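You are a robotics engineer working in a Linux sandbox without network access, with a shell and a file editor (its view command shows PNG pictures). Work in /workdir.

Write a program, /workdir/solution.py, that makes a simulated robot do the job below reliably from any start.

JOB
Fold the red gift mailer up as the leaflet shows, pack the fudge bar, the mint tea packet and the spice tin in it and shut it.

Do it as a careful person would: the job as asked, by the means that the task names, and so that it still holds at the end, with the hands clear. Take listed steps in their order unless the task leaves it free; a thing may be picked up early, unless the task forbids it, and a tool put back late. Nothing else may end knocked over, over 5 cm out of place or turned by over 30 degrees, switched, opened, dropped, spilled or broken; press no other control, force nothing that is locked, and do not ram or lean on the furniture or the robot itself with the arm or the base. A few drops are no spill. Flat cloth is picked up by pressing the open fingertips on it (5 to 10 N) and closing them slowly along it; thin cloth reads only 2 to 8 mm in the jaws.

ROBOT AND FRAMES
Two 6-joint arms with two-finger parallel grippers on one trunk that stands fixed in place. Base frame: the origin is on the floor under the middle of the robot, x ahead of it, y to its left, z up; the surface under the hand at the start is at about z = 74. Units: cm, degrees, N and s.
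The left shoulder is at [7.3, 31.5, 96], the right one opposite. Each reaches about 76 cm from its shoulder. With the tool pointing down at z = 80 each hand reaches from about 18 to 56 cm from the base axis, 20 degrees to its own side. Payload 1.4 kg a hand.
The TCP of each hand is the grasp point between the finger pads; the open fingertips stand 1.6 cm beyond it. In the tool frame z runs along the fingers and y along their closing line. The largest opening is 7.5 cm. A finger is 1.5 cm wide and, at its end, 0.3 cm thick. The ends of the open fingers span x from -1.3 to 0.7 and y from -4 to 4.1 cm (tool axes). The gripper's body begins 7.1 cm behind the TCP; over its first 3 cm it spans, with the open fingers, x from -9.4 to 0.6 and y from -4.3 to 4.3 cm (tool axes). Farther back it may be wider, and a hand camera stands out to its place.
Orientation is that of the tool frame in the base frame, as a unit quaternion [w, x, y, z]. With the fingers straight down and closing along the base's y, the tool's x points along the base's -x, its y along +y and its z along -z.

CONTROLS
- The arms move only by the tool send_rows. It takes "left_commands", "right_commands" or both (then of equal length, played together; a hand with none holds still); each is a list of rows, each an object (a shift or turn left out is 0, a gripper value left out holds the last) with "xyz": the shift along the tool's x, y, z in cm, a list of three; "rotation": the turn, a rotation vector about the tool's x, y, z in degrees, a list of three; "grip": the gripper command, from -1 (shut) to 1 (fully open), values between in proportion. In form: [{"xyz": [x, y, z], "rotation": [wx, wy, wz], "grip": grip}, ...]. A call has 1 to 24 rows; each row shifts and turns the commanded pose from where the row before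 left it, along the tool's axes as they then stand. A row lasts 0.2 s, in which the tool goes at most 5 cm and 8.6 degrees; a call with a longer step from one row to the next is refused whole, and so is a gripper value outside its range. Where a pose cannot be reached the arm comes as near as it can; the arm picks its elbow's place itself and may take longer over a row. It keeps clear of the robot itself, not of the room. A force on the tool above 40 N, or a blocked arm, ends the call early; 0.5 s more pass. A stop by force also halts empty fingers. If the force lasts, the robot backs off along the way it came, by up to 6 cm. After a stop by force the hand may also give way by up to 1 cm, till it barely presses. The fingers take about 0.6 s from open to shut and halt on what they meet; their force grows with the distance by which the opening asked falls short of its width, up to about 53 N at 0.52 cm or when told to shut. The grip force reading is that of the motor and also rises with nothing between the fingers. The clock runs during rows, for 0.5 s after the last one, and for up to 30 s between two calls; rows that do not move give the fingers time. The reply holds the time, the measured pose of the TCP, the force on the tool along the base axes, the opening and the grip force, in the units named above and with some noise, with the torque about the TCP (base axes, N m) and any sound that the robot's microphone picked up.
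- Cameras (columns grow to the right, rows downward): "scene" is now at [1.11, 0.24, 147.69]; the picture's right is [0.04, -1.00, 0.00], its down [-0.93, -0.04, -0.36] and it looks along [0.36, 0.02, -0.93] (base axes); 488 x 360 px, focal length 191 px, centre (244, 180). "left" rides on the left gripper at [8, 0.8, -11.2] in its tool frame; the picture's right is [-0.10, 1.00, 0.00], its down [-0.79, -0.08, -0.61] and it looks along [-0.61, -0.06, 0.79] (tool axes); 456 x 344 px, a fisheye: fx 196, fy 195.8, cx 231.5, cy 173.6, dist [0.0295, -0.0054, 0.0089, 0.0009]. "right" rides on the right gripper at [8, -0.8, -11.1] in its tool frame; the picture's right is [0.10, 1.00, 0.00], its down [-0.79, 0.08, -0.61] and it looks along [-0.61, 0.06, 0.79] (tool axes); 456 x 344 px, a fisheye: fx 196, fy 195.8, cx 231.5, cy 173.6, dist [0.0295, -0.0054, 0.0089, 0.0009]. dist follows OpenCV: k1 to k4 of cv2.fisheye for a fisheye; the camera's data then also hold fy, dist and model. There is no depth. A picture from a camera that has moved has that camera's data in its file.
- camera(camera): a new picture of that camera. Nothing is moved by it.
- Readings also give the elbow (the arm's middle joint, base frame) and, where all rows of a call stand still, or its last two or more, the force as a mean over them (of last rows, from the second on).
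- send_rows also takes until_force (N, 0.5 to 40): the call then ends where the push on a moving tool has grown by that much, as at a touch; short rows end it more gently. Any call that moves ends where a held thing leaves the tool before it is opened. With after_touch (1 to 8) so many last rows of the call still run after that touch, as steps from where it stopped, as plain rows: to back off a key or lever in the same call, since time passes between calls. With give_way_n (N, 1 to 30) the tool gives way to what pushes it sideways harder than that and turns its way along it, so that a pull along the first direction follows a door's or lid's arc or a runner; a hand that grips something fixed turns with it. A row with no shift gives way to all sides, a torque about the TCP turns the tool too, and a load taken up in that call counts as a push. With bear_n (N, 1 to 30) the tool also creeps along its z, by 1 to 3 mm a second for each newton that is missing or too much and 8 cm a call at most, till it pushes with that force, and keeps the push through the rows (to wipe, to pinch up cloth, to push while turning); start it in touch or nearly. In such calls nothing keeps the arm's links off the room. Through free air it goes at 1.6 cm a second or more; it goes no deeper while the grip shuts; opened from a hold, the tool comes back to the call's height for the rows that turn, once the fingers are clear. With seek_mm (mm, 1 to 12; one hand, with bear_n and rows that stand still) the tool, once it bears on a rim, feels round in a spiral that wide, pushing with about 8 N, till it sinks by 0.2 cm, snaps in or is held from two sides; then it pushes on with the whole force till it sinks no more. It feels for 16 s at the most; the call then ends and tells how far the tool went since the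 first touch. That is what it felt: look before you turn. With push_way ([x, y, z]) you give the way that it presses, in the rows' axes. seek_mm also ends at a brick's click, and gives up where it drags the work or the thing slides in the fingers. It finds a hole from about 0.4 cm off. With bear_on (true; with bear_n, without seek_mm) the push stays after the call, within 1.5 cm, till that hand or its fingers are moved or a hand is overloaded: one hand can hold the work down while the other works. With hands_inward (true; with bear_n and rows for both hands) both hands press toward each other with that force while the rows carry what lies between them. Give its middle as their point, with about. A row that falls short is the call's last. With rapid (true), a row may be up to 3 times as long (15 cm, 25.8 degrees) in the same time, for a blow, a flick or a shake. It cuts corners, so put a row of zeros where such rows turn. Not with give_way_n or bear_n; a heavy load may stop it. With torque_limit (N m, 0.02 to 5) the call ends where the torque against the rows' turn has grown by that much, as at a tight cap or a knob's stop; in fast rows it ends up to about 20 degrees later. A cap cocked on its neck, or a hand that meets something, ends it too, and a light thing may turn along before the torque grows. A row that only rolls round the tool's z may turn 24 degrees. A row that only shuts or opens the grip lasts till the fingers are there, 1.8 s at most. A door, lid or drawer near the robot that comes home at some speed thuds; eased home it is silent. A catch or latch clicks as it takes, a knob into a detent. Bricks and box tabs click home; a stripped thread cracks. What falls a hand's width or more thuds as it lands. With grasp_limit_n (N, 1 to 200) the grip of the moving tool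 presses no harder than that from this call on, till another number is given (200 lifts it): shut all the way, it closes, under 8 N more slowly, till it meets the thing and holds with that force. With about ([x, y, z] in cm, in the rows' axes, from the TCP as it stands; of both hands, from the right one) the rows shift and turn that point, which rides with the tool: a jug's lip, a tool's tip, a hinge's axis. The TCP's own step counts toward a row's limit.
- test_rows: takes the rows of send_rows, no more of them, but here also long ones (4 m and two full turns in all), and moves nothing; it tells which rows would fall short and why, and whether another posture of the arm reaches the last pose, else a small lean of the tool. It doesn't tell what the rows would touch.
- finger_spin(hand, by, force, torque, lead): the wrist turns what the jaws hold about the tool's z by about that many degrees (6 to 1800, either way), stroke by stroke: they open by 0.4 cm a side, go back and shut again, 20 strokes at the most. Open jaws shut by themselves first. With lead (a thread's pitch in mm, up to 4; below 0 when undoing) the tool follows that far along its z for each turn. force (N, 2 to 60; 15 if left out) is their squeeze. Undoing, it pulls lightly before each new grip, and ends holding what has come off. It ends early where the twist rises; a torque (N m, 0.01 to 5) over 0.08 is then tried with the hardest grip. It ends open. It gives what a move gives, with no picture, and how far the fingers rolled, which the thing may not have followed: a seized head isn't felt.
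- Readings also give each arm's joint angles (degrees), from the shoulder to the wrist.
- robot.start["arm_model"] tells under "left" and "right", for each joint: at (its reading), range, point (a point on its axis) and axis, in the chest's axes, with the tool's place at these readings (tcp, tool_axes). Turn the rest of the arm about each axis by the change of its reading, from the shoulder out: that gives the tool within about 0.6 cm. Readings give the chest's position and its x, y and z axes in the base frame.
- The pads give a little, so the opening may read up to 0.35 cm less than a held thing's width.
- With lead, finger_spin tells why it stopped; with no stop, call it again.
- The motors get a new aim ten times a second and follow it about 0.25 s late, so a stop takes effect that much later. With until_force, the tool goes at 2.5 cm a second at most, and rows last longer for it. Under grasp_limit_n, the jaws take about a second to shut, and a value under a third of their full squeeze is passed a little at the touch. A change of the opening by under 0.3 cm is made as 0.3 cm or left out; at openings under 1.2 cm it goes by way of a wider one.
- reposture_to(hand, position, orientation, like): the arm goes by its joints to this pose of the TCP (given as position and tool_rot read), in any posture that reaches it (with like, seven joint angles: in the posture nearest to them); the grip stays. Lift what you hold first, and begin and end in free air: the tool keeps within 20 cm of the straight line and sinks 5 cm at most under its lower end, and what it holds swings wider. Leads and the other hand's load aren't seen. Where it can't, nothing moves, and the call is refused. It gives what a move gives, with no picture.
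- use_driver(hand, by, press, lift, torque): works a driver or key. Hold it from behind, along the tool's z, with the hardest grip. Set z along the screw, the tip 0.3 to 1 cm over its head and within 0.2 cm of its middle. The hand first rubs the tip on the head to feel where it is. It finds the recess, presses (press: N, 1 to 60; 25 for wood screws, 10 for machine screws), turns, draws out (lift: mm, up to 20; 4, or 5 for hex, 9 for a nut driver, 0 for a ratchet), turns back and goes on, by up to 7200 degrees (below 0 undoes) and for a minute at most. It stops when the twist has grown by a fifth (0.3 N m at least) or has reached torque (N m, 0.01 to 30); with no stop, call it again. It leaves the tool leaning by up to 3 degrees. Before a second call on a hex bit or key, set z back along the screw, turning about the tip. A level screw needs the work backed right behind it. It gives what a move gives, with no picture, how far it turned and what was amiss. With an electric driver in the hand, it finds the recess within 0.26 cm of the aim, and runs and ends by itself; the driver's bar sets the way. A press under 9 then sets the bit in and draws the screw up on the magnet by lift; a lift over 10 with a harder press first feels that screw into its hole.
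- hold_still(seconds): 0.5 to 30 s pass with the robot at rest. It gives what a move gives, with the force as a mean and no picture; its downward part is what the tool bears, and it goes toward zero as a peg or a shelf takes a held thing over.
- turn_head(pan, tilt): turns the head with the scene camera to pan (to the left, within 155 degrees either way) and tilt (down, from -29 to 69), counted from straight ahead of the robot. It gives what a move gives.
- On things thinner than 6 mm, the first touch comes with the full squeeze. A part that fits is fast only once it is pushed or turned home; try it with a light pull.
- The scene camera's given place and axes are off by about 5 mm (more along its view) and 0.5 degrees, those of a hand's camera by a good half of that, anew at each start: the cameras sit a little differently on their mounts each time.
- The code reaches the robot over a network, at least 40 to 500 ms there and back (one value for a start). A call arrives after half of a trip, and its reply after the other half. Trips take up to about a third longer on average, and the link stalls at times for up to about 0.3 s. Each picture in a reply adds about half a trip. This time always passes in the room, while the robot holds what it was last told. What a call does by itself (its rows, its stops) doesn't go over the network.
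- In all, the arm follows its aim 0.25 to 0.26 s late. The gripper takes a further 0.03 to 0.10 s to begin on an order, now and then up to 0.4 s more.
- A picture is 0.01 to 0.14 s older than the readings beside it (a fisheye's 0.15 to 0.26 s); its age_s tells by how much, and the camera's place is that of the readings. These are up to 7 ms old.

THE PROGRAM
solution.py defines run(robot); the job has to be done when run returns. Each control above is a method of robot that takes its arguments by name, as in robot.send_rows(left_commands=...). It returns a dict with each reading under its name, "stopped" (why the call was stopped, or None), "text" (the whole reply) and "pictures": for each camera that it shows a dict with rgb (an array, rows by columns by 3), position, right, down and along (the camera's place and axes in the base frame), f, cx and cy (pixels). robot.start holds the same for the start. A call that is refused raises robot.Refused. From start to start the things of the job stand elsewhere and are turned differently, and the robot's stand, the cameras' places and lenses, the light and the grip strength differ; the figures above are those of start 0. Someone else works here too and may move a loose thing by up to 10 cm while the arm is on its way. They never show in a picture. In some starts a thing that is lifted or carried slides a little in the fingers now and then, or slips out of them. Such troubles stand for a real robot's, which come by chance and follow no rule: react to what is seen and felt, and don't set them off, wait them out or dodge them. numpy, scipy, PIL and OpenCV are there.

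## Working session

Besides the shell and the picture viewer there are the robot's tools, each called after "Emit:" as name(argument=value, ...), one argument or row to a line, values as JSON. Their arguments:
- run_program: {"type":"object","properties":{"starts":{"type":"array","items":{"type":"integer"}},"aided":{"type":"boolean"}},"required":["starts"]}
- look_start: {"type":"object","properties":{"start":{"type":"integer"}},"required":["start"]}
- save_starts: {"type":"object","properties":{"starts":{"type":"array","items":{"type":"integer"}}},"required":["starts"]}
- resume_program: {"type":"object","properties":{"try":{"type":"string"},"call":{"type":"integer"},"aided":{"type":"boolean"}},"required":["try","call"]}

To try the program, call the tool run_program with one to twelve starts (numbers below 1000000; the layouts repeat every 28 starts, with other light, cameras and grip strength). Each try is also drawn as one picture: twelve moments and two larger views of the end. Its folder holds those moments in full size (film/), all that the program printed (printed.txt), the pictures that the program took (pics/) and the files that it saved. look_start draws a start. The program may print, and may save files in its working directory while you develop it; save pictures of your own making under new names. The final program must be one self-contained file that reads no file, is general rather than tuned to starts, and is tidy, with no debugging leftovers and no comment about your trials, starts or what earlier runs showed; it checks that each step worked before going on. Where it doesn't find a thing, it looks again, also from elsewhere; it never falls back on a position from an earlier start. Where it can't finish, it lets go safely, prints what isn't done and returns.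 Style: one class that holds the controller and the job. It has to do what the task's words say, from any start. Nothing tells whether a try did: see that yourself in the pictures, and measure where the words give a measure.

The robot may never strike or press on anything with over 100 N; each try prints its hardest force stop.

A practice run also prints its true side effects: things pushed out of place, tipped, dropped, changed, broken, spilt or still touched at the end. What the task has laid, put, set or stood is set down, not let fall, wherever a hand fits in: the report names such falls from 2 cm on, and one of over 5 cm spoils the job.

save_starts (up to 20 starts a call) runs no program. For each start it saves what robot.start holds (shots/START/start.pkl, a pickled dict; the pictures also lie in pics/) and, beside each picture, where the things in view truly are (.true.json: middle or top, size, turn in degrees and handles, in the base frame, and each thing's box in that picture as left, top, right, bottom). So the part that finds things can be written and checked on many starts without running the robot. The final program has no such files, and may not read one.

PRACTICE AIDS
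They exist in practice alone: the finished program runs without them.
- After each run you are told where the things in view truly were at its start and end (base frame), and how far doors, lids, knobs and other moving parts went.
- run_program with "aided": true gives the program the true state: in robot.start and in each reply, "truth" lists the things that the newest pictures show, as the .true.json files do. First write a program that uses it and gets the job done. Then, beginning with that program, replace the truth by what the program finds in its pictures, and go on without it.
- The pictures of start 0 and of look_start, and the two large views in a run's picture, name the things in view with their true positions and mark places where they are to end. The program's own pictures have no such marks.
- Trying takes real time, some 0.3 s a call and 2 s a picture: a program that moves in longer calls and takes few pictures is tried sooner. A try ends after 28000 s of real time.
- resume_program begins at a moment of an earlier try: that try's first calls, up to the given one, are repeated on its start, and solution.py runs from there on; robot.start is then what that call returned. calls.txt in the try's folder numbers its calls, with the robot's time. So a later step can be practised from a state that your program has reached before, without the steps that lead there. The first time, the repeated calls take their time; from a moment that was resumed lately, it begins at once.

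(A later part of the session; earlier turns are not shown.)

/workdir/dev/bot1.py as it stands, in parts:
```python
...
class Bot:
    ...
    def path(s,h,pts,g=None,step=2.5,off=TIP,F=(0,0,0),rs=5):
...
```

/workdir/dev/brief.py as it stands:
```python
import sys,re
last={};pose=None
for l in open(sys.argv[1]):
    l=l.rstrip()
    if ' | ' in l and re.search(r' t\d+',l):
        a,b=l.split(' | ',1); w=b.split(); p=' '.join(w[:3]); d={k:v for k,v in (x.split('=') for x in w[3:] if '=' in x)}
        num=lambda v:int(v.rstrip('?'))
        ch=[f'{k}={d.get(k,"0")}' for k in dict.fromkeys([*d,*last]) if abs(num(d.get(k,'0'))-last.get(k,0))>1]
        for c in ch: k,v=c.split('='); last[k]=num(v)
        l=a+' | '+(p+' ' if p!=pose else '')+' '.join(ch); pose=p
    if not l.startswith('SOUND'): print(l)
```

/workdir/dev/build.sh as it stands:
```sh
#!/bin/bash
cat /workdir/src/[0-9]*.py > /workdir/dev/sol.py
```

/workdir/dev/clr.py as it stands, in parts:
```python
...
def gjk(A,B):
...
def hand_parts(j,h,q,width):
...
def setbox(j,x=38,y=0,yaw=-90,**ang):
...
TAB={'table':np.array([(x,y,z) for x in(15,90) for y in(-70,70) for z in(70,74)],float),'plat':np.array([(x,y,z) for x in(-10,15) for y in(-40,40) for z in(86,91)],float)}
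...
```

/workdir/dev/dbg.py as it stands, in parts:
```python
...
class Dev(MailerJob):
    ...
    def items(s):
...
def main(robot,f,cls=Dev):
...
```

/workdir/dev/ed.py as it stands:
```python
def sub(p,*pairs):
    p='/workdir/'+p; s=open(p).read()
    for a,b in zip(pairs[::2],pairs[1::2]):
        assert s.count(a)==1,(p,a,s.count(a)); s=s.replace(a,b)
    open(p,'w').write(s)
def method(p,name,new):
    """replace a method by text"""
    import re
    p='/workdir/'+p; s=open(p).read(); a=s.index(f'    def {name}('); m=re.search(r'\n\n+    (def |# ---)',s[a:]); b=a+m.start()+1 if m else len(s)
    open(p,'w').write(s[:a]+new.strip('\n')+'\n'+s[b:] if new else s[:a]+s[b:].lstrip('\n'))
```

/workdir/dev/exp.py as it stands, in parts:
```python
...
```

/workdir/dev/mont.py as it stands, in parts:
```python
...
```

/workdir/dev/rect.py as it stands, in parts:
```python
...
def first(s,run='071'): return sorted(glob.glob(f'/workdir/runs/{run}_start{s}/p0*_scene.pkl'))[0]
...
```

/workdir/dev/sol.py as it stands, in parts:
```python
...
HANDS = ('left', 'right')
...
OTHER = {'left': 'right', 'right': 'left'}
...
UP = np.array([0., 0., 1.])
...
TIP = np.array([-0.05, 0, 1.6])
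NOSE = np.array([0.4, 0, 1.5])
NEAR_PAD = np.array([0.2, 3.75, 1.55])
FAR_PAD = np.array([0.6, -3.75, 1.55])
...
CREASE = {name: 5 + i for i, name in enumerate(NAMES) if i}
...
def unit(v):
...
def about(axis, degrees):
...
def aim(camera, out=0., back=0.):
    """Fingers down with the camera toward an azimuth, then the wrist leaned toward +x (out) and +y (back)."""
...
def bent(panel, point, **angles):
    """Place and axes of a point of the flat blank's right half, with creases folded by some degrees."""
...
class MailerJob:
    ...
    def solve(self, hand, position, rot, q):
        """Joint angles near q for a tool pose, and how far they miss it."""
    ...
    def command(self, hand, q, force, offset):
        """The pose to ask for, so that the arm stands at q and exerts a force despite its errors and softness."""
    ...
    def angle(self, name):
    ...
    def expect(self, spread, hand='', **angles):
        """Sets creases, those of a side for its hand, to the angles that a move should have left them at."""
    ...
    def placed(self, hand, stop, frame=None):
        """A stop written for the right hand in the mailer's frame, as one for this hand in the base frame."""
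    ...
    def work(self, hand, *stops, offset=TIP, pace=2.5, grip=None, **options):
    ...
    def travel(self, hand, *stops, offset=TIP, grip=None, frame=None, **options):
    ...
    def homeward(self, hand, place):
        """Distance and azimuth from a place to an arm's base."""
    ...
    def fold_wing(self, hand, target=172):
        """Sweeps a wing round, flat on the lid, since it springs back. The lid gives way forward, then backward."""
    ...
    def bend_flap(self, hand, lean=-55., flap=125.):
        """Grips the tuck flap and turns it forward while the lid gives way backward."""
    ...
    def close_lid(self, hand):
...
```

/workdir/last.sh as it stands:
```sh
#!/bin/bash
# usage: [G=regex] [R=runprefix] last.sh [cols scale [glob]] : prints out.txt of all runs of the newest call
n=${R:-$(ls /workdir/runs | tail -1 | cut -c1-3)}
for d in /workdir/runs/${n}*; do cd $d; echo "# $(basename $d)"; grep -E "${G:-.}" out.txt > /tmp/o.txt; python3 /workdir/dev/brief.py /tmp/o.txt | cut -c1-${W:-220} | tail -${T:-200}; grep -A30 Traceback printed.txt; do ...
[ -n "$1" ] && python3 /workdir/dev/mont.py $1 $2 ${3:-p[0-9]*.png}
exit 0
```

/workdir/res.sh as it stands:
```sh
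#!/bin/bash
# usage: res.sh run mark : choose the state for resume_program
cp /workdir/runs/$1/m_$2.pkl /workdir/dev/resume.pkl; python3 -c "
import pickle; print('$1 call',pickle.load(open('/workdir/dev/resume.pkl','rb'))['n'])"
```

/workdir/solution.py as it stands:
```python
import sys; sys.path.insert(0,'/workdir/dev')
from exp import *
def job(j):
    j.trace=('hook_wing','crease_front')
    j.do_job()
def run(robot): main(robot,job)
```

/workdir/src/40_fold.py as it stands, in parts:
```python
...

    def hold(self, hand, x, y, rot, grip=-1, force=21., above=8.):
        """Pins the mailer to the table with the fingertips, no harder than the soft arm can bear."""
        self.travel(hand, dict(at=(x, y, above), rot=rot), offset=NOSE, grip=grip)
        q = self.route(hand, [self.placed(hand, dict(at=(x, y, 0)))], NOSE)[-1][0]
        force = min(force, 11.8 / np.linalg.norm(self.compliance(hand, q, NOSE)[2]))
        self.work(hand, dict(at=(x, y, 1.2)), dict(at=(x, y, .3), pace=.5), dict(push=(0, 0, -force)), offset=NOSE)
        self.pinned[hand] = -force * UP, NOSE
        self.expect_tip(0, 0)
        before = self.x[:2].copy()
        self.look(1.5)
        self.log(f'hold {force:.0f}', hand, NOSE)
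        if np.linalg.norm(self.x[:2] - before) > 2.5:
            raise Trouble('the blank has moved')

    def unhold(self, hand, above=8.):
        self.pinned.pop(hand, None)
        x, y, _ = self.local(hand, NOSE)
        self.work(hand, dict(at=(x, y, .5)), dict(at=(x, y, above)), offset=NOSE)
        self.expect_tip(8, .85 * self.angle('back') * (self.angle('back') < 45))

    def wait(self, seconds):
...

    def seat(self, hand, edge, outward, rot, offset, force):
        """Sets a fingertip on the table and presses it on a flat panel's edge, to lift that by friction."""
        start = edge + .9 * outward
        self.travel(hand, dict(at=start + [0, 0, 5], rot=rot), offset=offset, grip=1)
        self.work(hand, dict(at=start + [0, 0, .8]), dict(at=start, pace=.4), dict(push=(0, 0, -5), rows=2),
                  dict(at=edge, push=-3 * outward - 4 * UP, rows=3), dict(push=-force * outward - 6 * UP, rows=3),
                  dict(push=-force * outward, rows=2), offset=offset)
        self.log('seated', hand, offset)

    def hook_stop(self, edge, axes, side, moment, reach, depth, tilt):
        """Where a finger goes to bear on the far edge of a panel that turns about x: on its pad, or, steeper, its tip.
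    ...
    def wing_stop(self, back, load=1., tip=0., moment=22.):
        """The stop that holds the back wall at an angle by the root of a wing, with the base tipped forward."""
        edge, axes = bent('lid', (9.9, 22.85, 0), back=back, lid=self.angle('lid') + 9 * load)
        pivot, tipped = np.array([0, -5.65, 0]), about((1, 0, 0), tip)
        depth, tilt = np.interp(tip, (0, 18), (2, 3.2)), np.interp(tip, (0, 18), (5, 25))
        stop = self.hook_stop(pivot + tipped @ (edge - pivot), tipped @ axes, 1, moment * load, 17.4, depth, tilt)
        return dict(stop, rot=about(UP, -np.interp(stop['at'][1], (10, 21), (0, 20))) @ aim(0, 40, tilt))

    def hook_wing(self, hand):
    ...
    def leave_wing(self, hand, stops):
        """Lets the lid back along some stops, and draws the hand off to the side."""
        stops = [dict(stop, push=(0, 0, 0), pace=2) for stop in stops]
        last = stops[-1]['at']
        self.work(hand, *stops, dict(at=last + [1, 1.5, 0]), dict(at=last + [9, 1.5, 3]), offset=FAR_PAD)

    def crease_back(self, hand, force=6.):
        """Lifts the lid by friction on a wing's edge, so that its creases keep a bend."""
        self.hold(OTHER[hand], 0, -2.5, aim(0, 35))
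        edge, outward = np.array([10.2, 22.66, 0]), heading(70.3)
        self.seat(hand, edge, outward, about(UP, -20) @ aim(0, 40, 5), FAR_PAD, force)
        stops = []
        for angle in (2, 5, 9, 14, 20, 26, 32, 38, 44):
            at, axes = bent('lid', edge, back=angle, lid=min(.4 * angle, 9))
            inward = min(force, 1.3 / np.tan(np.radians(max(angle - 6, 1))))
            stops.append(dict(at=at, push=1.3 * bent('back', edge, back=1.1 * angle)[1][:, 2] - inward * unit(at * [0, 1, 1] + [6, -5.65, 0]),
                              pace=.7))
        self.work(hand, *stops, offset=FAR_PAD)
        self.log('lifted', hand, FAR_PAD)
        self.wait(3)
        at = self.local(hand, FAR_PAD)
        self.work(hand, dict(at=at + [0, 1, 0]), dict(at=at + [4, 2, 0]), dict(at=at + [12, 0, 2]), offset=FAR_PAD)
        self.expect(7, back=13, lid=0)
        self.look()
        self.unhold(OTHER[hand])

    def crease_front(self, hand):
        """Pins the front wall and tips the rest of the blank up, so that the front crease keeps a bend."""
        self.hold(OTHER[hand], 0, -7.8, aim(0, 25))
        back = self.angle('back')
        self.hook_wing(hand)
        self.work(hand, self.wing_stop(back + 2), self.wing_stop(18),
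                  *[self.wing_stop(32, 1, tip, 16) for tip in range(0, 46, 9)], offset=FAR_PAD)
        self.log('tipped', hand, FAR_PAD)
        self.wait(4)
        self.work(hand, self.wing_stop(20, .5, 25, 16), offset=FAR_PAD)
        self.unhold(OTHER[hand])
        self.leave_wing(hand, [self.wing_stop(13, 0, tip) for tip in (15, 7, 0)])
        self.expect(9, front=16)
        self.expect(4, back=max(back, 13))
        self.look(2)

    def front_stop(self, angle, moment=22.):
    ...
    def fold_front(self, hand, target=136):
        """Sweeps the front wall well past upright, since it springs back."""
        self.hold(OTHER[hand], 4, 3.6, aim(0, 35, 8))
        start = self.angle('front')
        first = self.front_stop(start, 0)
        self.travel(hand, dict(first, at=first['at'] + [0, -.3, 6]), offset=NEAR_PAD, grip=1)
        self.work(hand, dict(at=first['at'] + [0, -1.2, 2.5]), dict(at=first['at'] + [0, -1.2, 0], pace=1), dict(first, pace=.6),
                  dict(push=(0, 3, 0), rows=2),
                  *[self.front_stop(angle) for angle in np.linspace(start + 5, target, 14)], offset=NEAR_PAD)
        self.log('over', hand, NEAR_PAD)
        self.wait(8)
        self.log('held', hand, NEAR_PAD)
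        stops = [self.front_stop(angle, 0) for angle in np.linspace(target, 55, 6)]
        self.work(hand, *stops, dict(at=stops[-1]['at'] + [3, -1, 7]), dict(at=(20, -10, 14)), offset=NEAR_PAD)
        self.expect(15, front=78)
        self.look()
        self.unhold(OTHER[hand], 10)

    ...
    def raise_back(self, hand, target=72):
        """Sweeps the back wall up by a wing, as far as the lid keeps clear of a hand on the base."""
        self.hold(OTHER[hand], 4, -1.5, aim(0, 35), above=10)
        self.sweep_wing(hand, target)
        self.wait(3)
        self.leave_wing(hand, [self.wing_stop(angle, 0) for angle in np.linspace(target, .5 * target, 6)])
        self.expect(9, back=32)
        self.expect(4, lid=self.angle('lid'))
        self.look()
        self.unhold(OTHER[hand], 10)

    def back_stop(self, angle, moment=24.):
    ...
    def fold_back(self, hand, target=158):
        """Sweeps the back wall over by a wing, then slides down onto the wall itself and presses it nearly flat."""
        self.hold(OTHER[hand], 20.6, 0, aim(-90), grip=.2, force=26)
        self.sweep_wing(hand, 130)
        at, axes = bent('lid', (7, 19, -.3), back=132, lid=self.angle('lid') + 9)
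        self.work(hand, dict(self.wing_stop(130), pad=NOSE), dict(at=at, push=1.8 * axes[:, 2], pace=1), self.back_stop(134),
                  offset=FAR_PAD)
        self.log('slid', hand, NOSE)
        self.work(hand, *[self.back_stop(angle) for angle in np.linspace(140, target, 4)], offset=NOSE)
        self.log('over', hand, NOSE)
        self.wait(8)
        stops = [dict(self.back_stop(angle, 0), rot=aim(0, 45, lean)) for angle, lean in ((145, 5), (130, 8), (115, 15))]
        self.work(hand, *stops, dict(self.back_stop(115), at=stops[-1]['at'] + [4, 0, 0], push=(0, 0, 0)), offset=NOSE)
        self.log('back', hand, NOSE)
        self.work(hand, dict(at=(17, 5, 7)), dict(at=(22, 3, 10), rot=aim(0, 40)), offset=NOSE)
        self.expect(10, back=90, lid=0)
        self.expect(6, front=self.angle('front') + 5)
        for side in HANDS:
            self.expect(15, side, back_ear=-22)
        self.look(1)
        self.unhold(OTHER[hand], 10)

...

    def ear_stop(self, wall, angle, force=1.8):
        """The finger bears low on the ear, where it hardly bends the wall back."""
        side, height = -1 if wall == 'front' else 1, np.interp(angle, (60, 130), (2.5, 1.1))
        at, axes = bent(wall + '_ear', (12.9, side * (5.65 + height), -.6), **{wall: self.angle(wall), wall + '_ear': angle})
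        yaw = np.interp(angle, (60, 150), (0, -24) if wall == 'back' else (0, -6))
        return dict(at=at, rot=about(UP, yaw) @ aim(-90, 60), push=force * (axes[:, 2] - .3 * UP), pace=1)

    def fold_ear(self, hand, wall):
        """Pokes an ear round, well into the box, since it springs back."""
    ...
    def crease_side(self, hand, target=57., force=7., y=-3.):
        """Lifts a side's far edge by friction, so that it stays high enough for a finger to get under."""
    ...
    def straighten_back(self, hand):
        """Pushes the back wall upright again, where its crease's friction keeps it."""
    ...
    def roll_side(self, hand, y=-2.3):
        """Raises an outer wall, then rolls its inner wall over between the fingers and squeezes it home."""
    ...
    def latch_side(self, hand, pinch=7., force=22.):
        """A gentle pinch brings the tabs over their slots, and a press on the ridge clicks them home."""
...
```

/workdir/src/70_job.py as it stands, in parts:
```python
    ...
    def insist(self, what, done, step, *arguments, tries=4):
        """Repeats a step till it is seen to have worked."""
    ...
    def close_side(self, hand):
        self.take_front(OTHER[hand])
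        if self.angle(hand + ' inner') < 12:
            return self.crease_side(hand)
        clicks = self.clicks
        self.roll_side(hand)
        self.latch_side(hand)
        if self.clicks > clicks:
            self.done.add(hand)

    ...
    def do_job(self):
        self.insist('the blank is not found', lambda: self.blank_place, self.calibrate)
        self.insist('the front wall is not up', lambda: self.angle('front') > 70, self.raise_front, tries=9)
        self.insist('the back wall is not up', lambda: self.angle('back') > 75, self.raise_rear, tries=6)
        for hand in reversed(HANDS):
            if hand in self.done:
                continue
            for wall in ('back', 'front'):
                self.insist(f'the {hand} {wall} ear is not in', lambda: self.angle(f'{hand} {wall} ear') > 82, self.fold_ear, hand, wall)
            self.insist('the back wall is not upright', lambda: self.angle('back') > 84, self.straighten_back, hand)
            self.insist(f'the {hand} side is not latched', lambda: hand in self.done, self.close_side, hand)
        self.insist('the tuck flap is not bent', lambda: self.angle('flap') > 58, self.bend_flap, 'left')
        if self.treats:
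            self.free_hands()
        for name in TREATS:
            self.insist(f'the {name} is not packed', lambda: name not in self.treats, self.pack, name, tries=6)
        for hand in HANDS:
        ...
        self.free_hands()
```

```bash
cd /workdir && python3 - <<'E'
import sys; sys.path.insert(0,'/workdir/dev')
from ed import *
sub('src/40_fold.py',"""        depth, tilt = np.interp(tip, (0, 18), (2, 3.2)), np.interp(tip, (0, 18), (5, 25))
        stop = self.hook_stop(pivot + tipped @ (edge - pivot), tipped @ axes, 1, moment * load, 17.4, depth, tilt)
        return dict(stop, rot=about(UP, -np.interp(stop['at'][1], (10, 21), (0, 20))) @ aim(0, 40, tilt))
""","""        depth = np.interp(tip, (0, 10), (2, 3))
        stop = self.hook_stop(pivot + tipped @ (edge - pivot), tipped @ axes, 1, moment * load, 17.4, depth, 5)
        return dict(stop, rot=about(UP, -np.interp(stop['at'][1], (10, 21), (0, 20))) @ aim(0, 40, 5))
""","""        self.work(hand, self.wing_stop(back + 2), self.wing_stop(18),
                  *[self.wing_stop(32, 1, tip, 16) for tip in range(0, 46, 9)], offset=FAR_PAD)
""","""        stages = (back + 2, 0), (20, 0), (30, 0), (37, 6), (42, 13), (44, 21), (44, 30), (44, 39)
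        self.work(hand, *[self.wing_stop(angle, 1, tip, 18) for angle, tip in stages], offset=FAR_PAD)
""","self.wing_stop(20, .5, 25, 16)","self.wing_stop(30, .5, 22, 16)",
"[self.wing_stop(13, 0, tip) for tip in (15, 7, 0)]","[self.wing_stop(angle, 0, tip) for angle, tip in ((24, 12), (18, 5), (15, 0))]",
"self.expect(4, back=max(back, 13))","self.expect(6, back=max(back, 15))")
E
cat > dev/seq.py <<'E'
from dry import *
def A(j,**ang):
    inv={v:k for k,v in SHORT.items()}
    for k,v in ang.items(): j.x[CREASE[inv[k]]]=np.radians(v)
def flat(j,h):
    yield 'cb',lambda:j.crease_back(h)
    yield 'cf',lambda:j.crease_front(h)
    yield 'ff',lambda:j.fold_front(h)
    yield 'rb',lambda:j.raise_back(h)
    yield 'fb',lambda:j.fold_back(h)
def later(j):
    A(j,back=90,front=87)
    for h in ('right','left'):
        c=h[0]
        yield c+'be',lambda:j.fold_ear(h,'back')
        yield c+'fe',lambda:j.fold_ear(h,'front')
        yield c+'sb',lambda:j.straighten_back(h)
        yield c+'cs',lambda:j.crease_side(h)
        yield c+'rs',lambda:j.roll_side(h)
        yield c+'ls',lambda:(j.latch_side(h),j.done.add(h))
    yield 'bf',lambda:j.bend_flap('left')
    yield 'lw',lambda:j.fold_wing('left')
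    yield 'rw',lambda:j.fold_wing('right')
    yield 'cl',lambda:j.close_lid('right')
class Quick(Dry):
    low=None
    def log(s,*a): pass
    def local(s,hand,offset=TIP): return MailerJob.local(s,hand,offset)
    def play(s,routes,**k):
        n=max(len(r) for r in routes.values())
        for i in range(n):
            for h,rows in routes.items():
                q,g,F,off=rows[min(i,len(rows)-1)]; p,R=s.command(h,q,F,off); s.cq[h],miss=s.solve(h,p,R,q)
                if g is not None: s.width[h]=3.75*(g+1)
                if s.quiet: continue
                L=s.arms[h]['limits']; m=np.degrees(np.minimum(s.cq[h]-L[:,0],L[:,1]-s.cq[h]))
                if m.min()<1.5: s.notes[f'J{m.argmin()+1}']=round(min(m.min(),s.notes.get(f'J{m.argmin()+1}',9)),1)
                if q[2]<.45: s.notes['elb']=round(min(q[2],s.notes.get('elb',9)),2)
                if i%3==0 or i==n-1:
                    C=hand_parts(s,h,s.cq[h],s.width[h])
                    for a,P in C.items():
                        if P[:,0].min()<18 and P[:,2].min()<94:
                            d=gjk(P,TAB['plat'])
                            if d<2: s.notes['plat']=round(min(d,s.notes.get('plat',9)),1)
def run(x,y,yaw,hand=None):
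    j=Quick(); setbox(j,x,y,yaw); out=[]
    if hand=='auto': hand=min(HANDS, key=lambda hand: j.homeward(hand, j.placed(hand, dict(at=(10, 23, 0)))['at']))
    for name,f in (flat(j,hand) if hand else later(j)):
        j.notes={}
        try: f()
        except Trouble as e:
            j.notes['X']=1; j.pinned={} if hand else j.pinned
        if j.notes: out.append(name+':'+','.join(k if k=='X' else f'{k}={v}' for k,v in j.notes.items()))
    return ' '.join(out)
if __name__=='__main__':
    for pose in eval(sys.argv[1]): print(pose,run(*pose),flush=True)
E
bash dev/build.sh; cd dev; time python3 seq.py "[(x,y,w,'auto') for x,y,w in ((34.5,0,-90),(36,2,-88),(39,0,-88),(40.5,0,-90),(41.5,-2,-96),(42.5,0,-98))]+[(38.5,0,-90)]"
```

```text
(34.5, 0, -90, 'auto') 
(36, 2, -88, 'auto') 
(39, 0, -88, 'auto') 
(40.5, 0, -90, 'auto') 
(41.5, -2, -96, 'auto') 
(42.5, 0, -98, 'auto') 
(38.5, 0, -90) 
real	0m9.452s
user	0m9.570s
sys	0m0.071s
```

Emit:
resume_program(
  try="078_start0",
  call=158,
  aided=true,
)

```text
start 0: the program ran to its end; ended at 592 s after 174 calls; force stops 1, the hardest at 40 N; side effects: none; picture: runs/081_start0/film.png
truly, at the start (base frame, cm): red gift mailer middle [32.0, 9.2, 74.1], turned -108.0 degrees; fudge bar middle [42.1, 36.6, 74.9], turned 139.0 degrees; red gift mailer inside top [32.4, 9.0, 74.3], turned -108.0 degrees; mint tea packet middle [54.6, 30.0, 74.9], turned -149.0 degrees; spice tin middle [58.2, -20.1, 74.9], turned -178.0 degrees; red gift mailer right outer wall middle [28.0, -3.2, 74.1], turned to -0.0 degrees (shut 90.0, open 0.0); red gift mailer right wall top middle [26.8, -7.0, 74.1], turned to 0.0 degrees (shut 90.0, open 0.0); red gift mailer right inner wall middle [25.6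, -10.7, 74.1], turned to 0.0 degrees (shut 90.0, open 0.0); red gift mailer right front ear middle [19.7, 1.0, 74.1], turned to -0.0 degrees (shut 90.0, open 0.0); red gift mailer right back ear middle [37.2, -4.6, 74.1], turned to 0.0 degrees (shut 90.0, open 0.0); red gift mailer front wall middle [23.2, 12.0, 74.1], turned to -0.0 degrees (shut 90.0, open 0.0); red gift mailer back wall middle [40.9, 6.3, 74.1], turned to -0.0 degrees (shut 90.0, open 0.0); red gift mailer right lid wing middle [46.2, -6.9, 74.1], turned to 0.0 degrees (shut 90.0, open 0.0); red gift mailer lid middle [49.6, 3.5, 74.1], turned to -0.0 degrees (shut 90.0, open 0.0); red gift mailer left front ear middle [26.8, 22.9, 74.1], turned to -0.0 degrees (shut 90.0, open 0.0); red gift mailer left outer wall middle [36.0, 21.5, 74.1], turned to -0.0 degrees (shut 90.0, open 0.0)
truly, at the end (base frame, cm): red gift mailer middle [38.6, 0.3, 74.2], turned -88.0 degrees; fudge bar middle [47.3, 47.0, 74.9], turned -158.0 degrees; red gift mailer inside top [39.0, 0.3, 74.3], turned -88.0 degrees; mint tea packet middle [34.7, 47.9, 74.9], turned -145.0 degrees; spice tin middle [55.7, -45.2, 74.9], turned 141.0 degrees; red gift mailer front wall middle [32.4, 0.0, 77.7], turned to 81.6 degrees (shut 90.0, open 0.0); red gift mailer right front ear middle [32.9, -11.5, 77.6], turned to -0.9 degrees (shut 90.0, open 0.0); red gift mailer right outer wall middle [39.2, -12.7, 74.2], turned to 0.0 degrees (shut 90.0, open 0.0); red gift mailer left lid wing middle [54.1, 11.9, 79.9], turned to -0.0 degrees (shut 90.0, open 0.0); red gift mailer back wall middle [47.9, 0.7, 74.8], turned to 10.5 degrees (shut 90.0, open 0.0); red gift mailer right back ear middle [48.2, -10.9, 74.8], turned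 to 0.8 degrees (shut 90.0, open 0.0); red gift mailer right wall top middle [39.3, -16.7, 74.2], turned to -0.0 degrees (shut 90.0, open 0.0); red gift mailer left back ear middle [47.2, 12.2, 74.8], turned to 0.3 degrees (shut 90.0, open 0.0); red gift mailer left front ear middle [31.9, 11.5, 77.6], turned to -0.9 degrees (shut 90.0, open 0.0); red gift mailer lid middle [54.6, 1.0, 79.9], turned to 43.7 degrees (shut 90.0, open 0.0); red gift mailer right lid wing middle [55.1, -10.0, 79.9], turned to 0.2 degrees (shut 90.0, open 0.0)
truly, parts that move: red gift mailer right outer wall turns from 90 (shut) to 0 (open) degrees: -0 at the start, -0 to 2.7 on the way, 0 at the end; red gift mailer right wall top turns from 90 (shut) to 0 (open) degrees: 0 at the start, 0 to 0 on the way, -0 at the end; red gift mailer right inner wall turns from 90 (shut) to 0 (open) degrees: 0 at the start, 0 to 0 on the way, 0 at the end; red gift mailer right front ear turns from 90 (shut) to 0 (open) degrees: -0 at the start, -6.8 to 0.1 on the way, -0.9 at the end; red gift mailer right back ear turns from 90 (shut) to 0 (open) degrees: 0 at the start, -0.6 to 1 on the way, 0.8 at the end; red gift mailer front wall turns from 90 (shut) to 0 (open) degrees: -0 at the start, -0 to 138.4 on the way, 81.6 at the end; red gift mailer back wall turns from 90 (shut) to 0 (open) degrees: -0 at the start, -0 to 59.2 on the way, 10.5 at the end; red gift mailer right lid wing turns from 90 (shut) to 0 (open) degrees: 0 at the start, 0 to 0.2 on the way, 0.2 at the end
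```

```bash
cd /workdir; W=150 T=3000 ./last.sh | grep -v '^==\|seen\|gripped\| set d\| held d' | head -190
```

```text
# 081_start0
158 >> the front wall is not up | 39.2,-0.1,75.4 -88 t12 back=13 lid=-2
164 L hold<crease_front [] | 39.0,-0.1,74.2 -88 t0 lid=0
164 hold 21 d 0.0,-7.8,0.3 at 0.7,-9.0,0.3 F 1,-0,27 | 
166  . 0.0,0.0,0.0 d -10.7,24.3,1.9 at -10.6,24.2,1.9 F -3,-13,2 | 39.0,-0.1,74.1 -88 t0 back=11 lid=-2
167  . 0.0,-0.0,0.0 d -9.9,22.3,1.9 at -9.9,22.0,1.7 F 2,11,-2 | 39.0,-0.1,74.2 -88 t0 
168  . 0.0,-2.8,0.0 d -9.9,22.3,1.9 at -9.9,21.9,1.7 F 1,12,-3 | 39.0,-0.1,74.1 -88 t0 
169  . 0.0,-4.1,0.7 d -9.9,21.6,3.9 at -9.9,21.1,4.1 F 1,13,-2 | 39.0,-0.1,74.2 -88 t0 back=20 lid=0
170  . 0.0,-3.6,0.6 d -9.9,21.2,5.1 at -9.8,20.7,5.3 F 0,12,-1 | back=24
171  . 0.0,-2.6,0.5 d -9.9,19.7,7.7 at -9.9,19.4,7.7 F 1,11,-1 | 39.0,-0.1,74.2 -88 t1 back=31 lid=3 lw=2
172  . 0.0,-1.5,0.3 d -9.9,17.1,11.3 at -10.0,17.3,11.4 F 0,11,-0 | 39.0,-0.1,74.7 -88 t6 front=6 back=36 lid=5
173  . 0.0,-1.1,0.2 d -9.9,13.9,14.4 at -10.1,14.3,14.7 F 1,12,0 | 38.9,-0.1,75.2 -88 t11 front=11 back=43 lid=7 lo=2 ro=2
174  . 0.0,-1.0,0.2 d -9.9,10.7,17.2 at -10.1,10.9,17.1 F 1,10,1 | 38.9,-0.1,75.5 -88 t14 front=14 back=52
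175  . 0.0,-1.2,0.2 d -9.9,7.2,19.6 at -10.1,7.2,19.4 F 1,9,1 | 38.6,-0.2,76.2 -88 t21 front=21 back=56
176  . 0.0,-1.2,-0.0 d -9.9,4.0,21.4 at -10.0,3.9,21.3 F -0,8,2 | 38.4,-0.2,76.8 -88 t28 front=28 back=59
176 tipped d -9.9,4.0,21.4 at -10.0,3.9,21.3 F -0,8,2 | 
178  . 0.0,-0.5,0.1 d -9.9,14.8,15.2 at -9.9,14.5,15.0 F -2,-9,-2 | 38.9,-0.1,75.5 -88 t14 front=14 back=41 lid=3
184 L crease_front<raise_front [front+4] | 37.0,-0.5,76.4 -86 t24 back=24 lid=0 lw=0 lo=0 ro=0
184 >> the front wall is not up | 
190 L hold<fold_front [] | 36.5,-0.5,74.1 -86 t0 
190 hold 21 d 4.0,4.0,0.3 at 4.5,3.5,0.0 F -1,0,24 | 
NOTE 191 the right forearm leant on something, up to 5 N
STOP 192 stopped in row 3 (left hand): the force on the tool passed its limit at 40 N (the readings are from after the stop); the commanded pose is no
192 TROUBLE stopped in row 3 (left hand): the force on the tool passed its limit at 40 N (the readings are from after the stop); the commanded pose is
203 L insist<insist [back+11 lid-45] | 32.2,-7.2,74.1 -50 t0 back=14 lid=44 lw=0 flap=0
203 >> the front wall is not up | 
234 L place_blank<raise_front [] | 
234 plan 8 [30.8  0. ] right 21.5+5.2j 13.0 to 27.2-7.9j -74 | 
237 pushed -30 -0.26 d 19.4,-7.1,0.0 at 19.5,-6.7,0.2 F 0,5,-1 | 28.5,-7.0,74.2 -74 t0 back=12
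239 L align<align [] | 28.4,-7.0,74.1 -74 t0 
239 plan 7 [27.1  0. ] right 24.2+0.0j 13.0 to 27.5+5.9j -81 | 
242 pushed 30 -0.13 d 11.7,0.2,-0.0 at 12.4,0.6,0.4 F 6,-3,5 | 27.4,4.8,74.1 -79 t0 back=10
243 more d 11.0,0.3,0.0 at 11.9,0.7,0.4 F 6,-3,5 | 27.4,5.4,74.2 -79 t0 
245 L align<align [] | 27.4,5.5,74.2 -79 t0 
245 plan 7 [26.4  0. ] right 24.2+0.0j 6.0 to 27.1+11.4j -83 | 
247 pushed 33 0.06 d 18.7,-0.1,-0.0 at 19.8,-0.1,0.4 F 8,-1,7 | 27.3,9.9,74.2 -81 t0 lid=42
248 more d 17.6,-0.1,-0.0 at 18.4,-0.1,0.4 F 6,-2,7 | 27.4,11.3,74.1 -82 t0 
250 L align<align [] | 27.4,11.3,74.2 -82 t0 
251 plan 6 [22.4  0. ] left -24.2+2.7j 13.0 to 30.5-1.1j -85 | 
254 pushed -30 -0.03 d -12.1,5.7,-0.0 at -12.9,5.3,0.3 F -6,-3,6 | 30.5,0.1,74.2 -86 t0 
255 more d -11.2,5.9,-0.0 at -11.8,5.5,0.3 F -6,-3,7 | 30.7,-1.0,74.1 -86 t0 
257 L align<align [] | 30.7,-1.0,74.2 -86 t0 
257 plan 4 [15.3  0. ] left -24.2+2.7j 13.0 to 32.9-13.7j -90 | 
260 pushed -94 -0.04 d -12.1,5.7,-0.0 at -12.5,5.4,0.3 F -7,-6,7 | 33.0,-12.9,74.2 -89 t0 
261 more d -11.5,5.9,-0.0 at -12.0,5.5,0.3 F -8,-5,5 | 33.1,-13.4,74.2 -89 t0 lid=40
263 L align<align [-0.4,0.1,0.0] | 
264 plan 3 [11.  0.] right 24.2+0.0j 13.0 to 35.6-0.8j -96 | 
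267 pushed -266 -0.19 d 11.7,0.2,-0.0 at 13.2,0.2,0.3 F 7,-3,6 | 35.3,-2.3,74.2 -93 t0 
268 more d 10.3,0.3,-0.0 at 10.5,0.7,0.3 F 2,-1,7 | 35.8,0.4,74.1 -95 t0 
270 L align<align [] | 35.9,0.6,74.2 -95 t0 
270 plan 2 [6.8 0. ] right 21.5-5.2j 6.0 to 37.5-0.4j -86 | 
272 pushed -94 0.03 d 22.7,0.2,-0.0 at 22.7,0.3,0.1 F -0,-6,5 | 37.8,-0.1,74.2 -83 t0 
274 L align<align [] | 37.9,-0.1,74.2 -83 t0 
275 plan 2 [6.3 0. ] left -21.5-5.2j 2.0 to 38.1+0.1j -87 | front=7 back=12 lid=38
277 pushed 94 0.02 d -22.1,-3.8,-0.0 at -22.3,-4.6,0.2 F 1,-7,6 | 38.2,0.1,74.1 -85 t0 front=11 back=10 lid=40
278 more d -22.4,-3.2,-0.0 at -22.6,-3.3,0.2 F 0,-7,6 | 38.6,0.3,74.2 -87 t0 
280 L align<align [] | 
286 L hold<fold_front [] | 38.6,0.3,74.1 -87 t0 
286 hold 21 d 4.0,3.6,0.3 at 4.1,2.9,0.0 F -0,0,22 | 
289 over d -4.0,-1.7,4.1 at -4.1,-1.8,4.3 F -5,-11,7 | front=137 lfe=-3 rfe=-3
295 L fold_front<raise_front [] | front=82 lfe=0 rfe=0
296 >> the back wall is not up | 38.7,0.3,75.1 -87 t10 
302 L hold<raise_back [] | 38.7,0.3,74.1 -88 t0 
302 hold 21 d 4.0,-1.6,0.3 at 4.4,-2.7,0.0 F -1,-0,24 | 
304  . 0.0,0.0,0.0 d -10.7,21.1,6.9 at -10.7,20.9,6.8 F -2,-11,1 | 
305  . 0.0,-0.0,0.0 d -9.9,19.1,6.9 at -9.9,19.1,6.9 F 1,10,-1 | 
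306  . 0.0,-3.0,0.0 d -9.9,19.1,6.9 at -9.9,17.8,6.4 F -1,4,-3 | lid=46 lw=2
307 swept d -9.9,3.9,13.9 at -10.3,2.7,13.3 F 0,7,0 | 
313 L raise_back<raise_rear [back+14] | lid=43 lw=0
314 >> the back wall is not up | 38.6,0.3,74.2 -88 t0 
320 L hold<raise_back [] | 38.7,0.3,74.1 -88 t0 
320 hold 21 d 4.0,-1.5,0.3 at 4.4,-2.3,0.1 F -0,-2,23 | 
322  . 0.0,0.0,0.0 d -10.7,20.7,7.4 at -10.7,20.6,7.2 F -3,-11,-0 | 
323  . 0.0,-0.0,0.0 d -9.9,18.7,7.4 at -9.9,18.6,7.4 F 1,9,-1 | 
324  . 0.0,-3.0,0.0 d -9.9,18.7,7.4 at -9.9,17.6,7.0 F 1,5,-2 | lid=48
325 swept d -9.9,3.6,13.7 at -10.4,2.5,13.1 F 0,7,-0 | 
331 L raise_back<raise_rear [back+12] | lid=43
332 >> the back wall is not up | 38.6,0.3,74.2 -88 t0 
ABORT the back wall is not up
```

```bash
cd /workdir/dev && cat > d1.py <<'E'
from seq import *
j=Dry(); setbox(j,39,0,-88,back=13); j.quiet=True
j.crease_front('left'); 
setbox(j,36.5,-.5,-86,back=24,front=14); j.quiet=False
j.fold_front('left')
E
python3 d1.py; sed -n '184,194p' ../runs/081_start0/calls.txt; grep -n "NOTE\|STOP" ../runs/081_start0/out.txt | cut -c1-400; ls ../runs/081_start0/film
```

```text
r 3: 
r 10: 
  -- hold 21
l 11: l:f+/lw 0.0@2-2; LR f-/rail 1.5@6-6
l+r 31: l:f+/front 0.0@4-8; l:f-/front 0.0@6-12; LR f+/rail 1.2@28-30; LR rail/rail 1.3@30-30; LR f+/f+ 1.4@30-30
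  -- over
  -- held
l+r 22: LR f+/rail 1.2@0-2; LR rail/rail 1.3@0-0; LR f+/f+ 1.4@0-0
r 9: 
184 310.0 s camera
185 312.4 s send_rows
186 315.1 s send_rows
187 316.3 s hold_still
188 316.5 s camera
189 316.8 s camera
190 317.1 s camera
191 320.4 s send_rows
192 321.6 s send_rows
193 322.8 s send_rows
194 323.7 s send_rows
23:NOTE 191 the right forearm leant on something, up to 5 N 
24:STOP 192 stopped in row 3 (left hand): the force on the tool passed its limit at 40 N (the readings are from after the stop); the commanded pose is now the measured one
00_266s.png
01_305s.png
02_336s.png
03_344s.png
04_349s.png
05_377s.png
06_391s.png
07_434s.png
08_477s.png
09_528s.png
10_559s.png
11_592s.png
```

```bash
cd /workdir && python3 - <<'E'
import sys; sys.path.insert(0,'/workdir/dev')
from ed import *
sub('src/40_fold.py',"(44, 21), (44, 30), (44, 39)","(46, 21), (50, 29), (52, 37), (52, 44)",
"""        self.travel(hand, dict(first, at=first['at'] + [0, -.3, 6]), offset=NEAR_PAD, grip=1)
""","""        self.travel(hand, dict(first, at=(23, -6, 12)), dict(first, at=first['at'] + [0, -.3, 6]), offset=NEAR_PAD, grip=1)
""","dict(at=last + [9, 1.5, 3]), offset=FAR_PAD)","dict(at=last + [11, 1.5, 3]), offset=FAR_PAD)")
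E
bash dev/build.sh; cd dev; cat > d1.py <<'E'
from seq import *
import inspect
class T(Dry):
    def play(s,routes,**k):
        names=[f.function for f in inspect.stack()[1:7]]
        s.quiet=not(names[0] in('reach','park') or 'unhold' in names or 'leave_front' in names)
        if not s.quiet: print('/'.join(n for n in names[::-1] if n not in('<lambda>','<module>','reach','move','work')),end=' ')
        Dry.play(s,routes,**k); s.quiet=True
    def expect(s,spread,hand='',**a):
        MailerJob.expect(s,spread,hand,**{k:s.force_ang.get(k,v) for k,v in a.items()})
for fa in ({},dict(back=26,front=20)):
  j=T(); j.force_ang={}; setbox(j,38,0,-90)
  for name,f in flat(j,'left'):
    j.force_ang=fa if name in('cb','cf') else {}
    if name=='cb' and fa: j.force_ang=dict(back=20)
    f()
  print()
for name,f in later(j): f()
E
python3 d1.py | grep -v ': $'
```

```text
raise_back/unhold r 9: r:rail/rfe 1.0@0-0
fold_back/hold/travel r 14: r:f+/rfe 0.0@2-6; r:f+/front 0.0@0-4

raise_back/unhold r 9: r:rail/rfe 1.0@0-0
fold_back/hold/travel r 14: r:f+/rfe 0.0@2-6; r:f+/front 0.0@0-4

fold_ear/take_front/free_hands/leave_front l 3: l:f+/front 0.0@0-2; l:f-/front 0.0@0-2
fold_wing/take_front/free_hands/leave_front r 3: r:f-/front 0.0@0-2; r:f+/front 0.0@0-2; r:j5/flap 0.7@0-2
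close_lid/leave_front l 3: l:f-/front 0.0@0-2; l:f+/front 0.0@0-2; l:j5/flap 0.7@0-2
```

```bash
cd /workdir && python3 - <<'E'
import sys; sys.path.insert(0,'/workdir/dev')
from ed import *
sub('src/40_fold.py',"def hold(self, hand, x, y, rot, grip=-1, force=21., above=8.):","def hold(self, hand, x, y, rot, grip=-1, force=21.):",
"dict(at=(x, y, above), rot=rot), offset=NOSE, grip=grip)","dict(at=(x, y, self.headroom()), rot=rot), offset=NOSE, grip=grip)",
"""    def unhold(self, hand, above=8.):
""","""    def headroom(self):
        \"\"\"The height at which the fingers pass over the base, which the lid's weight may tip up.\"\"\"
        return 14. if self.angle('front') > 45 else 9.

    def unhold(self, hand):
""","dict(at=(x, y, .5)), dict(at=(x, y, above)), offset=NOSE)","dict(at=(x, y, .5)), dict(at=(x, y, self.headroom())), offset=NOSE)",
"aim(0, 35), above=10)","aim(0, 35))")
s=open('src/40_fold.py').read().replace("self.unhold(OTHER[hand], 10)","self.unhold(OTHER[hand])"); open('src/40_fold.py','w').write(s)
E
bash dev/build.sh; cd dev; python3 d1.py | grep -v ': $'; python3 seq.py "[(x,y,w,'auto') for x,y,w in ((34.5,0,-90),(40.5,0,-90),(42.5,0,-98))]"; cd ..; sed -i '/j.trace/d' solution.py
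```

```text
raise_back/unhold r 11: r:rail/rfe 1.0@0-0

raise_back/unhold r 11: r:rail/rfe 1.0@0-0

fold_ear/take_front/free_hands/leave_front l 3: l:f+/front 0.0@0-2; l:f-/front 0.0@0-2
fold_wing/take_front/free_hands/leave_front r 3: r:f-/front 0.0@0-2; r:f+/front 0.0@0-2; r:j5/flap 0.7@0-2
close_lid/leave_front l 3: l:f-/front 0.0@0-2; l:f+/front 0.0@0-2; l:j5/flap 0.7@0-2
(34.5, 0, -90, 'auto') 
(40.5, 0, -90, 'auto') 
(42.5, 0, -98, 'auto') 
```

Emit:
resume_program(
  try="078_start0",
  call=158,
  aided=true,
)

```text
start 0: the program ran to its end; ended at 493 s after 108 calls; force stops 0; side effects: treats front is still touched; picture: runs/082_start0/film.png
truly, at the start (base frame, cm): red gift mailer middle [32.0, 9.2, 74.1], turned -108.0 degrees; fudge bar middle [42.1, 36.6, 74.9], turned 139.0 degrees; red gift mailer inside top [32.4, 9.0, 74.3], turned -108.0 degrees; mint tea packet middle [54.6, 30.0, 74.9], turned -149.0 degrees; spice tin middle [58.2, -20.1, 74.9], turned -178.0 degrees; red gift mailer right outer wall middle [28.0, -3.2, 74.1], turned to -0.0 degrees (shut 90.0, open 0.0); red gift mailer right wall top middle [26.8, -7.0, 74.1], turned to 0.0 degrees (shut 90.0, open 0.0); red gift mailer right inner wall middle [25.6, -10.7, 74.1], turned to 0.0 degrees (shut 90.0, open 0.0); red gift mailer right front ear middle [19.7, 1.0, 74.1], turned to -0.0 degrees (shut 90.0, open 0.0); red gift mailer right back ear middle [37.2, -4.6, 74.1], turned to 0.0 degrees (shut 90.0, open 0.0); red gift mailer front wall middle [23.2, 12.0, 74.1], turned to -0.0 degrees (shut 90.0, open 0.0); red gift mailer back wall middle [40.9, 6.3, 74.1], turned to -0.0 degrees (shut 90.0, open 0.0); red gift mailer right lid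 wing middle [46.2, -6.9, 74.1], turned to 0.0 degrees (shut 90.0, open 0.0); red gift mailer lid middle [49.6, 3.5, 74.1], turned to -0.0 degrees (shut 90.0, open 0.0); red gift mailer left front ear middle [26.8, 22.9, 74.1], turned to -0.0 degrees (shut 90.0, open 0.0); red gift mailer left outer wall middle [36.0, 21.5, 74.1], turned to -0.0 degrees (shut 90.0, open 0.0)
truly, at the end (base frame, cm): red gift mailer middle [38.4, 0.3, 74.2], turned -91.0 degrees; fudge bar middle [47.3, 47.0, 74.9], turned -158.0 degrees; red gift mailer inside top [38.8, 0.3, 74.3], turned -91.0 degrees; mint tea packet middle [34.7, 47.9, 74.9], turned -145.0 degrees; spice tin middle [55.6, -34.3, 74.9], turned 160.0 degrees; red gift mailer front wall middle [32.6, 0.4, 77.8], turned to 87.8 degrees (shut 90.0, open 0.0); red gift mailer left front ear middle [32.8, 12.0, 77.7], turned to -1.0 degrees (shut 90.0, open 0.0); red gift mailer right lid wing middle [45.6, -10.7, 86.8], turned to 1.0 degrees (shut 90.0, open 0.0); red gift mailer right wall top middle [38.1, -16.7, 74.2], turned to 0.4 degrees (shut 90.0, open 0.0); red gift mailer right back ear middle [41.9, -8.5, 78.0], turned to 95.2 degrees (shut 90.0, open 0.0); red gift mailer right inner wall middle [38.0, -20.6, 74.3], turned to 0.2 degrees (shut 90.0, open 0.0); red gift mailer left outer wall middle [38.7, 13.3, 74.2], turned to 0.5 degrees (shut 90.0, open 0.0); red gift mailer right outer wall middle [38.2, -12.7, 74.2], turned to 0.5 degrees (shut 90.0, open 0.0); red gift mailer back wall middle [44.6, 0.2, 77.8], turned to 82.3 degrees (shut 90.0, open 0.0); red gift mailer right front ear middle [35.0, -8.2, 77.8], turned to 98.3 degrees (shut 90.0, open 0.0); red gift mailer left back ear middle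 [44.7, 11.7, 77.6], turned to 1.2 degrees (shut 90.0, open 0.0)
truly, parts that move: red gift mailer right outer wall turns from 90 (shut) to 0 (open) degrees: -0 at the start, -0.7 to 2.9 on the way, 0.5 at the end; red gift mailer right wall top turns from 90 (shut) to 0 (open) degrees: 0 at the start, -0.2 to 0.4 on the way, 0.4 at the end; red gift mailer right inner wall turns from 90 (shut) to 0 (open) degrees: 0 at the start, 0 to 0.4 on the way, 0.2 at the end; red gift mailer right front ear turns from 90 (shut) to 0 (open) degrees: -0 at the start, -4.6 to 166.4 on the way, 98.3 at the end; red gift mailer right back ear turns from 90 (shut) to 0 (open) degrees: 0 at the start, -13.9 to 161.2 on the way, 95.2 at the end; red gift mailer front wall turns from 90 (shut) to 0 (open) degrees: -0 at the start, -0 to 137.1 on the way, 87.8 at the end; red gift mailer back wall turns from 90 (shut) to 0 (open) degrees: -0 at the start, -0 to 144.1 on the way, 82.3 at the end; red gift mailer right lid wing turns from 90 (shut) to 0 (open) degrees: 0 at the start, -0.7 to 1 on the way, 1 at the end
```

```bash
cd /workdir; W=150 T=3000 ./last.sh | grep -v '^==\|seen\|gripped\| set d\| held d' | head -190
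```

```text
# 082_start0
158 >> the front wall is not up | 39.2,-0.1,75.4 -88 t12 back=13 lid=-2
164 L hold<crease_front [] | 39.0,-0.1,74.2 -88 t0 
164 hold 21 d 0.0,-7.8,0.3 at 0.6,-8.7,0.4 F 1,-2,26 | 
168 tipped d -9.9,0.2,22.0 at -10.1,0.3,21.8 F 0,8,2 | 38.1,-0.2,77.3 -88 t34 front=33 back=65 lid=8 lw=5 lo=2 ro=2
176 L crease_front<raise_front [0.5,0.3,0.1 tip8 front+9 back-8] | 37.2,-0.7,76.7 -84 t26 front=15 back=26 lid=0 lw=0 lo=0 ro=0
176 >> the front wall is not up | 
182 L hold<fold_front [] | 36.5,-0.7,74.1 -84 t0 
182 hold 21 d 4.0,4.2,0.3 at 4.5,3.9,0.0 F 2,-2,23 | 
185 over d -4.0,-1.7,4.1 at -3.9,-1.7,4.3 F -4,-9,6 | 36.7,-0.6,74.1 -85 t0 front=136 lfe=-2 rfe=-2
191 L fold_front<raise_front [] | front=81 lfe=0 rfe=0
192 >> the back wall is not up | 37.4,-0.6,76.8 -85 t27 
198 L hold<fold_back [] | 36.7,-0.6,74.2 -85 t0 
198 hold 26 d 20.6,-0.1,0.3 at 20.7,-0.3,0.1 F -3,0,28 | 
202 swept d -9.9,-4.8,11.1 at -10.2,-5.4,10.9 F 1,6,0 | back=132 lid=6 lw=3
204 slid d -7.0,1.8,4.8 at -7.0,0.2,5.2 F -3,-5,8 | 36.8,-0.6,74.1 -85 t0 back=139 lid=2 lbe=-5 lw=11 rbe=-5
205 over d -7.0,0.2,2.8 at -7.1,-0.1,4.6 F -8,3,20 | back=144 lbe=-13 rbe=-13
207 back d -11.0,3.5,5.8 at -10.7,4.3,6.0 F 2,7,-2 | 36.8,-0.6,74.2 -85 t0 back=105 lbe=3 lid=0 rbe=0
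212 L fold_back<raise_rear [back+7 lid-8 lbe-8 lw-10 rbe-10] | back=82 lbe=0
213 >> the right back ear is not in | 36.8,-0.7,74.1 -85 t0 
218 L take_front<fold_ear [] | 
225 L take_front<fold_ear [] | 39.1,0.5,74.2 -89 t0 front=87 back=80
225 front held 0.22 d -2.9,-6.1,4.2 at -3.3,-6.3,3.9 F 0,-4,14 | 
228 over d 5.5,4.0,1.6 at 7.4,7.1,1.9 F 11,0,6 | 38.7,0.4,74.2 -91 t0 back=99 rbe=17
234 L fold_ear<step2 [0.4,-0.2,3.2 rbe+105] | 38.2,0.2,74.2 -93 t0 back=82 rbe=7 rfe=0
234 >> the right back ear is not in | 
237 over d 5.5,3.9,1.5 at 5.6,4.6,1.4 F 3,-3,4 | 38.3,0.2,74.2 -92 t0 back=69 rbe=160
243 L fold_ear<step2 [] | rbe=95
243 >> the right front ear is not in | 
246 over d 5.7,-3.4,1.3 at 5.8,-3.9,1.0 F 1,2,-1 | 38.4,0.3,74.2 -91 t0 rfe=166
252 L fold_ear<step2 [-0.2,-0.2,-0.2] | rfe=98
252 >> the back wall is not upright | 
254 straight d 7.3,6.4,4.5 at 7.7,6.7,4.2 F 1,8,-4 | back=86
259 L straighten_back<step2 [] | back=82
259 >> the back wall is not upright | 
261 straight d 7.3,6.4,4.5 at 7.5,6.7,4.3 F 1,9,-4 | back=86
266 L straighten_back<step2 [] | back=82
266 >> the back wall is not upright | 
ABORT the back wall is not upright
```

```bash
cd /workdir && python3 - <<'E'
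import sys; sys.path.insert(0,'/workdir/dev')
from ed import *
sub('src/40_fold.py',"""    def seat(self, hand, edge""",'''    def urge(self, hand, stop, offset, most):
        """Pushes harder and harder, up to some force, while a stiff crease keeps the finger short of a stop."""
        way = unit(stop['push'])
        for force in np.linspace(np.linalg.norm(stop['push']), most, 6)[1:]:
            if (stop['at'] - self.local(hand, offset)) @ way > .3:
                self.work(hand, dict(stop, push=force * way, rows=3), offset=offset)

    def seat(self, hand, edge''',
"""        self.log('over', hand, NOSE)
        self.wait(8)
""","""        self.log('over', hand, NOSE)
        self.urge(hand, self.back_stop(target), NOSE, 22)
        self.log(f'urged {np.linalg.norm(self.force[hand]):.0f}', hand, NOSE)
        self.wait(8)
""",
"""        self.log('over', hand, NEAR_PAD)
""","""        self.urge(hand, self.front_stop(target), NEAR_PAD, 9)
        self.log('over', hand, NEAR_PAD)
""")
method('src/40_fold.py','ear_stop','''    def ear_stop(self, wall, angle, load=1.):
        """The finger bears low on the ear, where it bends the wall least."""
        side, height = -1 if wall == 'front' else 1, np.interp(angle, (60, 130), (2.2, 1.1))
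        given = self.angle(wall) + (wall == 'back') * load * np.interp(angle, (50, 120), (6, 0))
        at, axes = bent(wall + '_ear', (13, side * (5.65 + height), -.6), **{wall: given, wall + '_ear': angle})
        yaw = np.interp(angle, (60, 150), (0, -24) if wall == 'back' else (0, -6))
        push = np.interp(angle, (80, 130), (2.8, 1.8)) * (axes[:, 2] + np.interp(angle, (50, 110), (.1, -.3)) * UP)
        return dict(at=at, rot=about(UP, yaw) @ aim(-90, 60), push=load * push, pace=1)
''')
sub('src/70_job.py',"""            self.insist('the back wall is not upright', lambda: self.angle('back') > 84, self.straighten_back, hand)
""","",
"""        clicks = self.clicks
""","""        if self.angle('back') < 85:
            self.straighten_back(hand)
        clicks = self.clicks
""","self.angle('back') > 75","self.angle('back') > 80")
E
bash dev/build.sh; cat > solution.py <<'E'
import sys; sys.path.insert(0,'/workdir/dev')
from exp import *
def job(j):
    j.trace=('fold_ear',)
    j.do_job()
def run(robot): main(robot,job)
E
./res.sh 082_start0 192
```

```text
082_start0 call 192
```

```bash
cd /workdir && ./res.sh 078_start0 158
```

```text
078_start0 call 158
```

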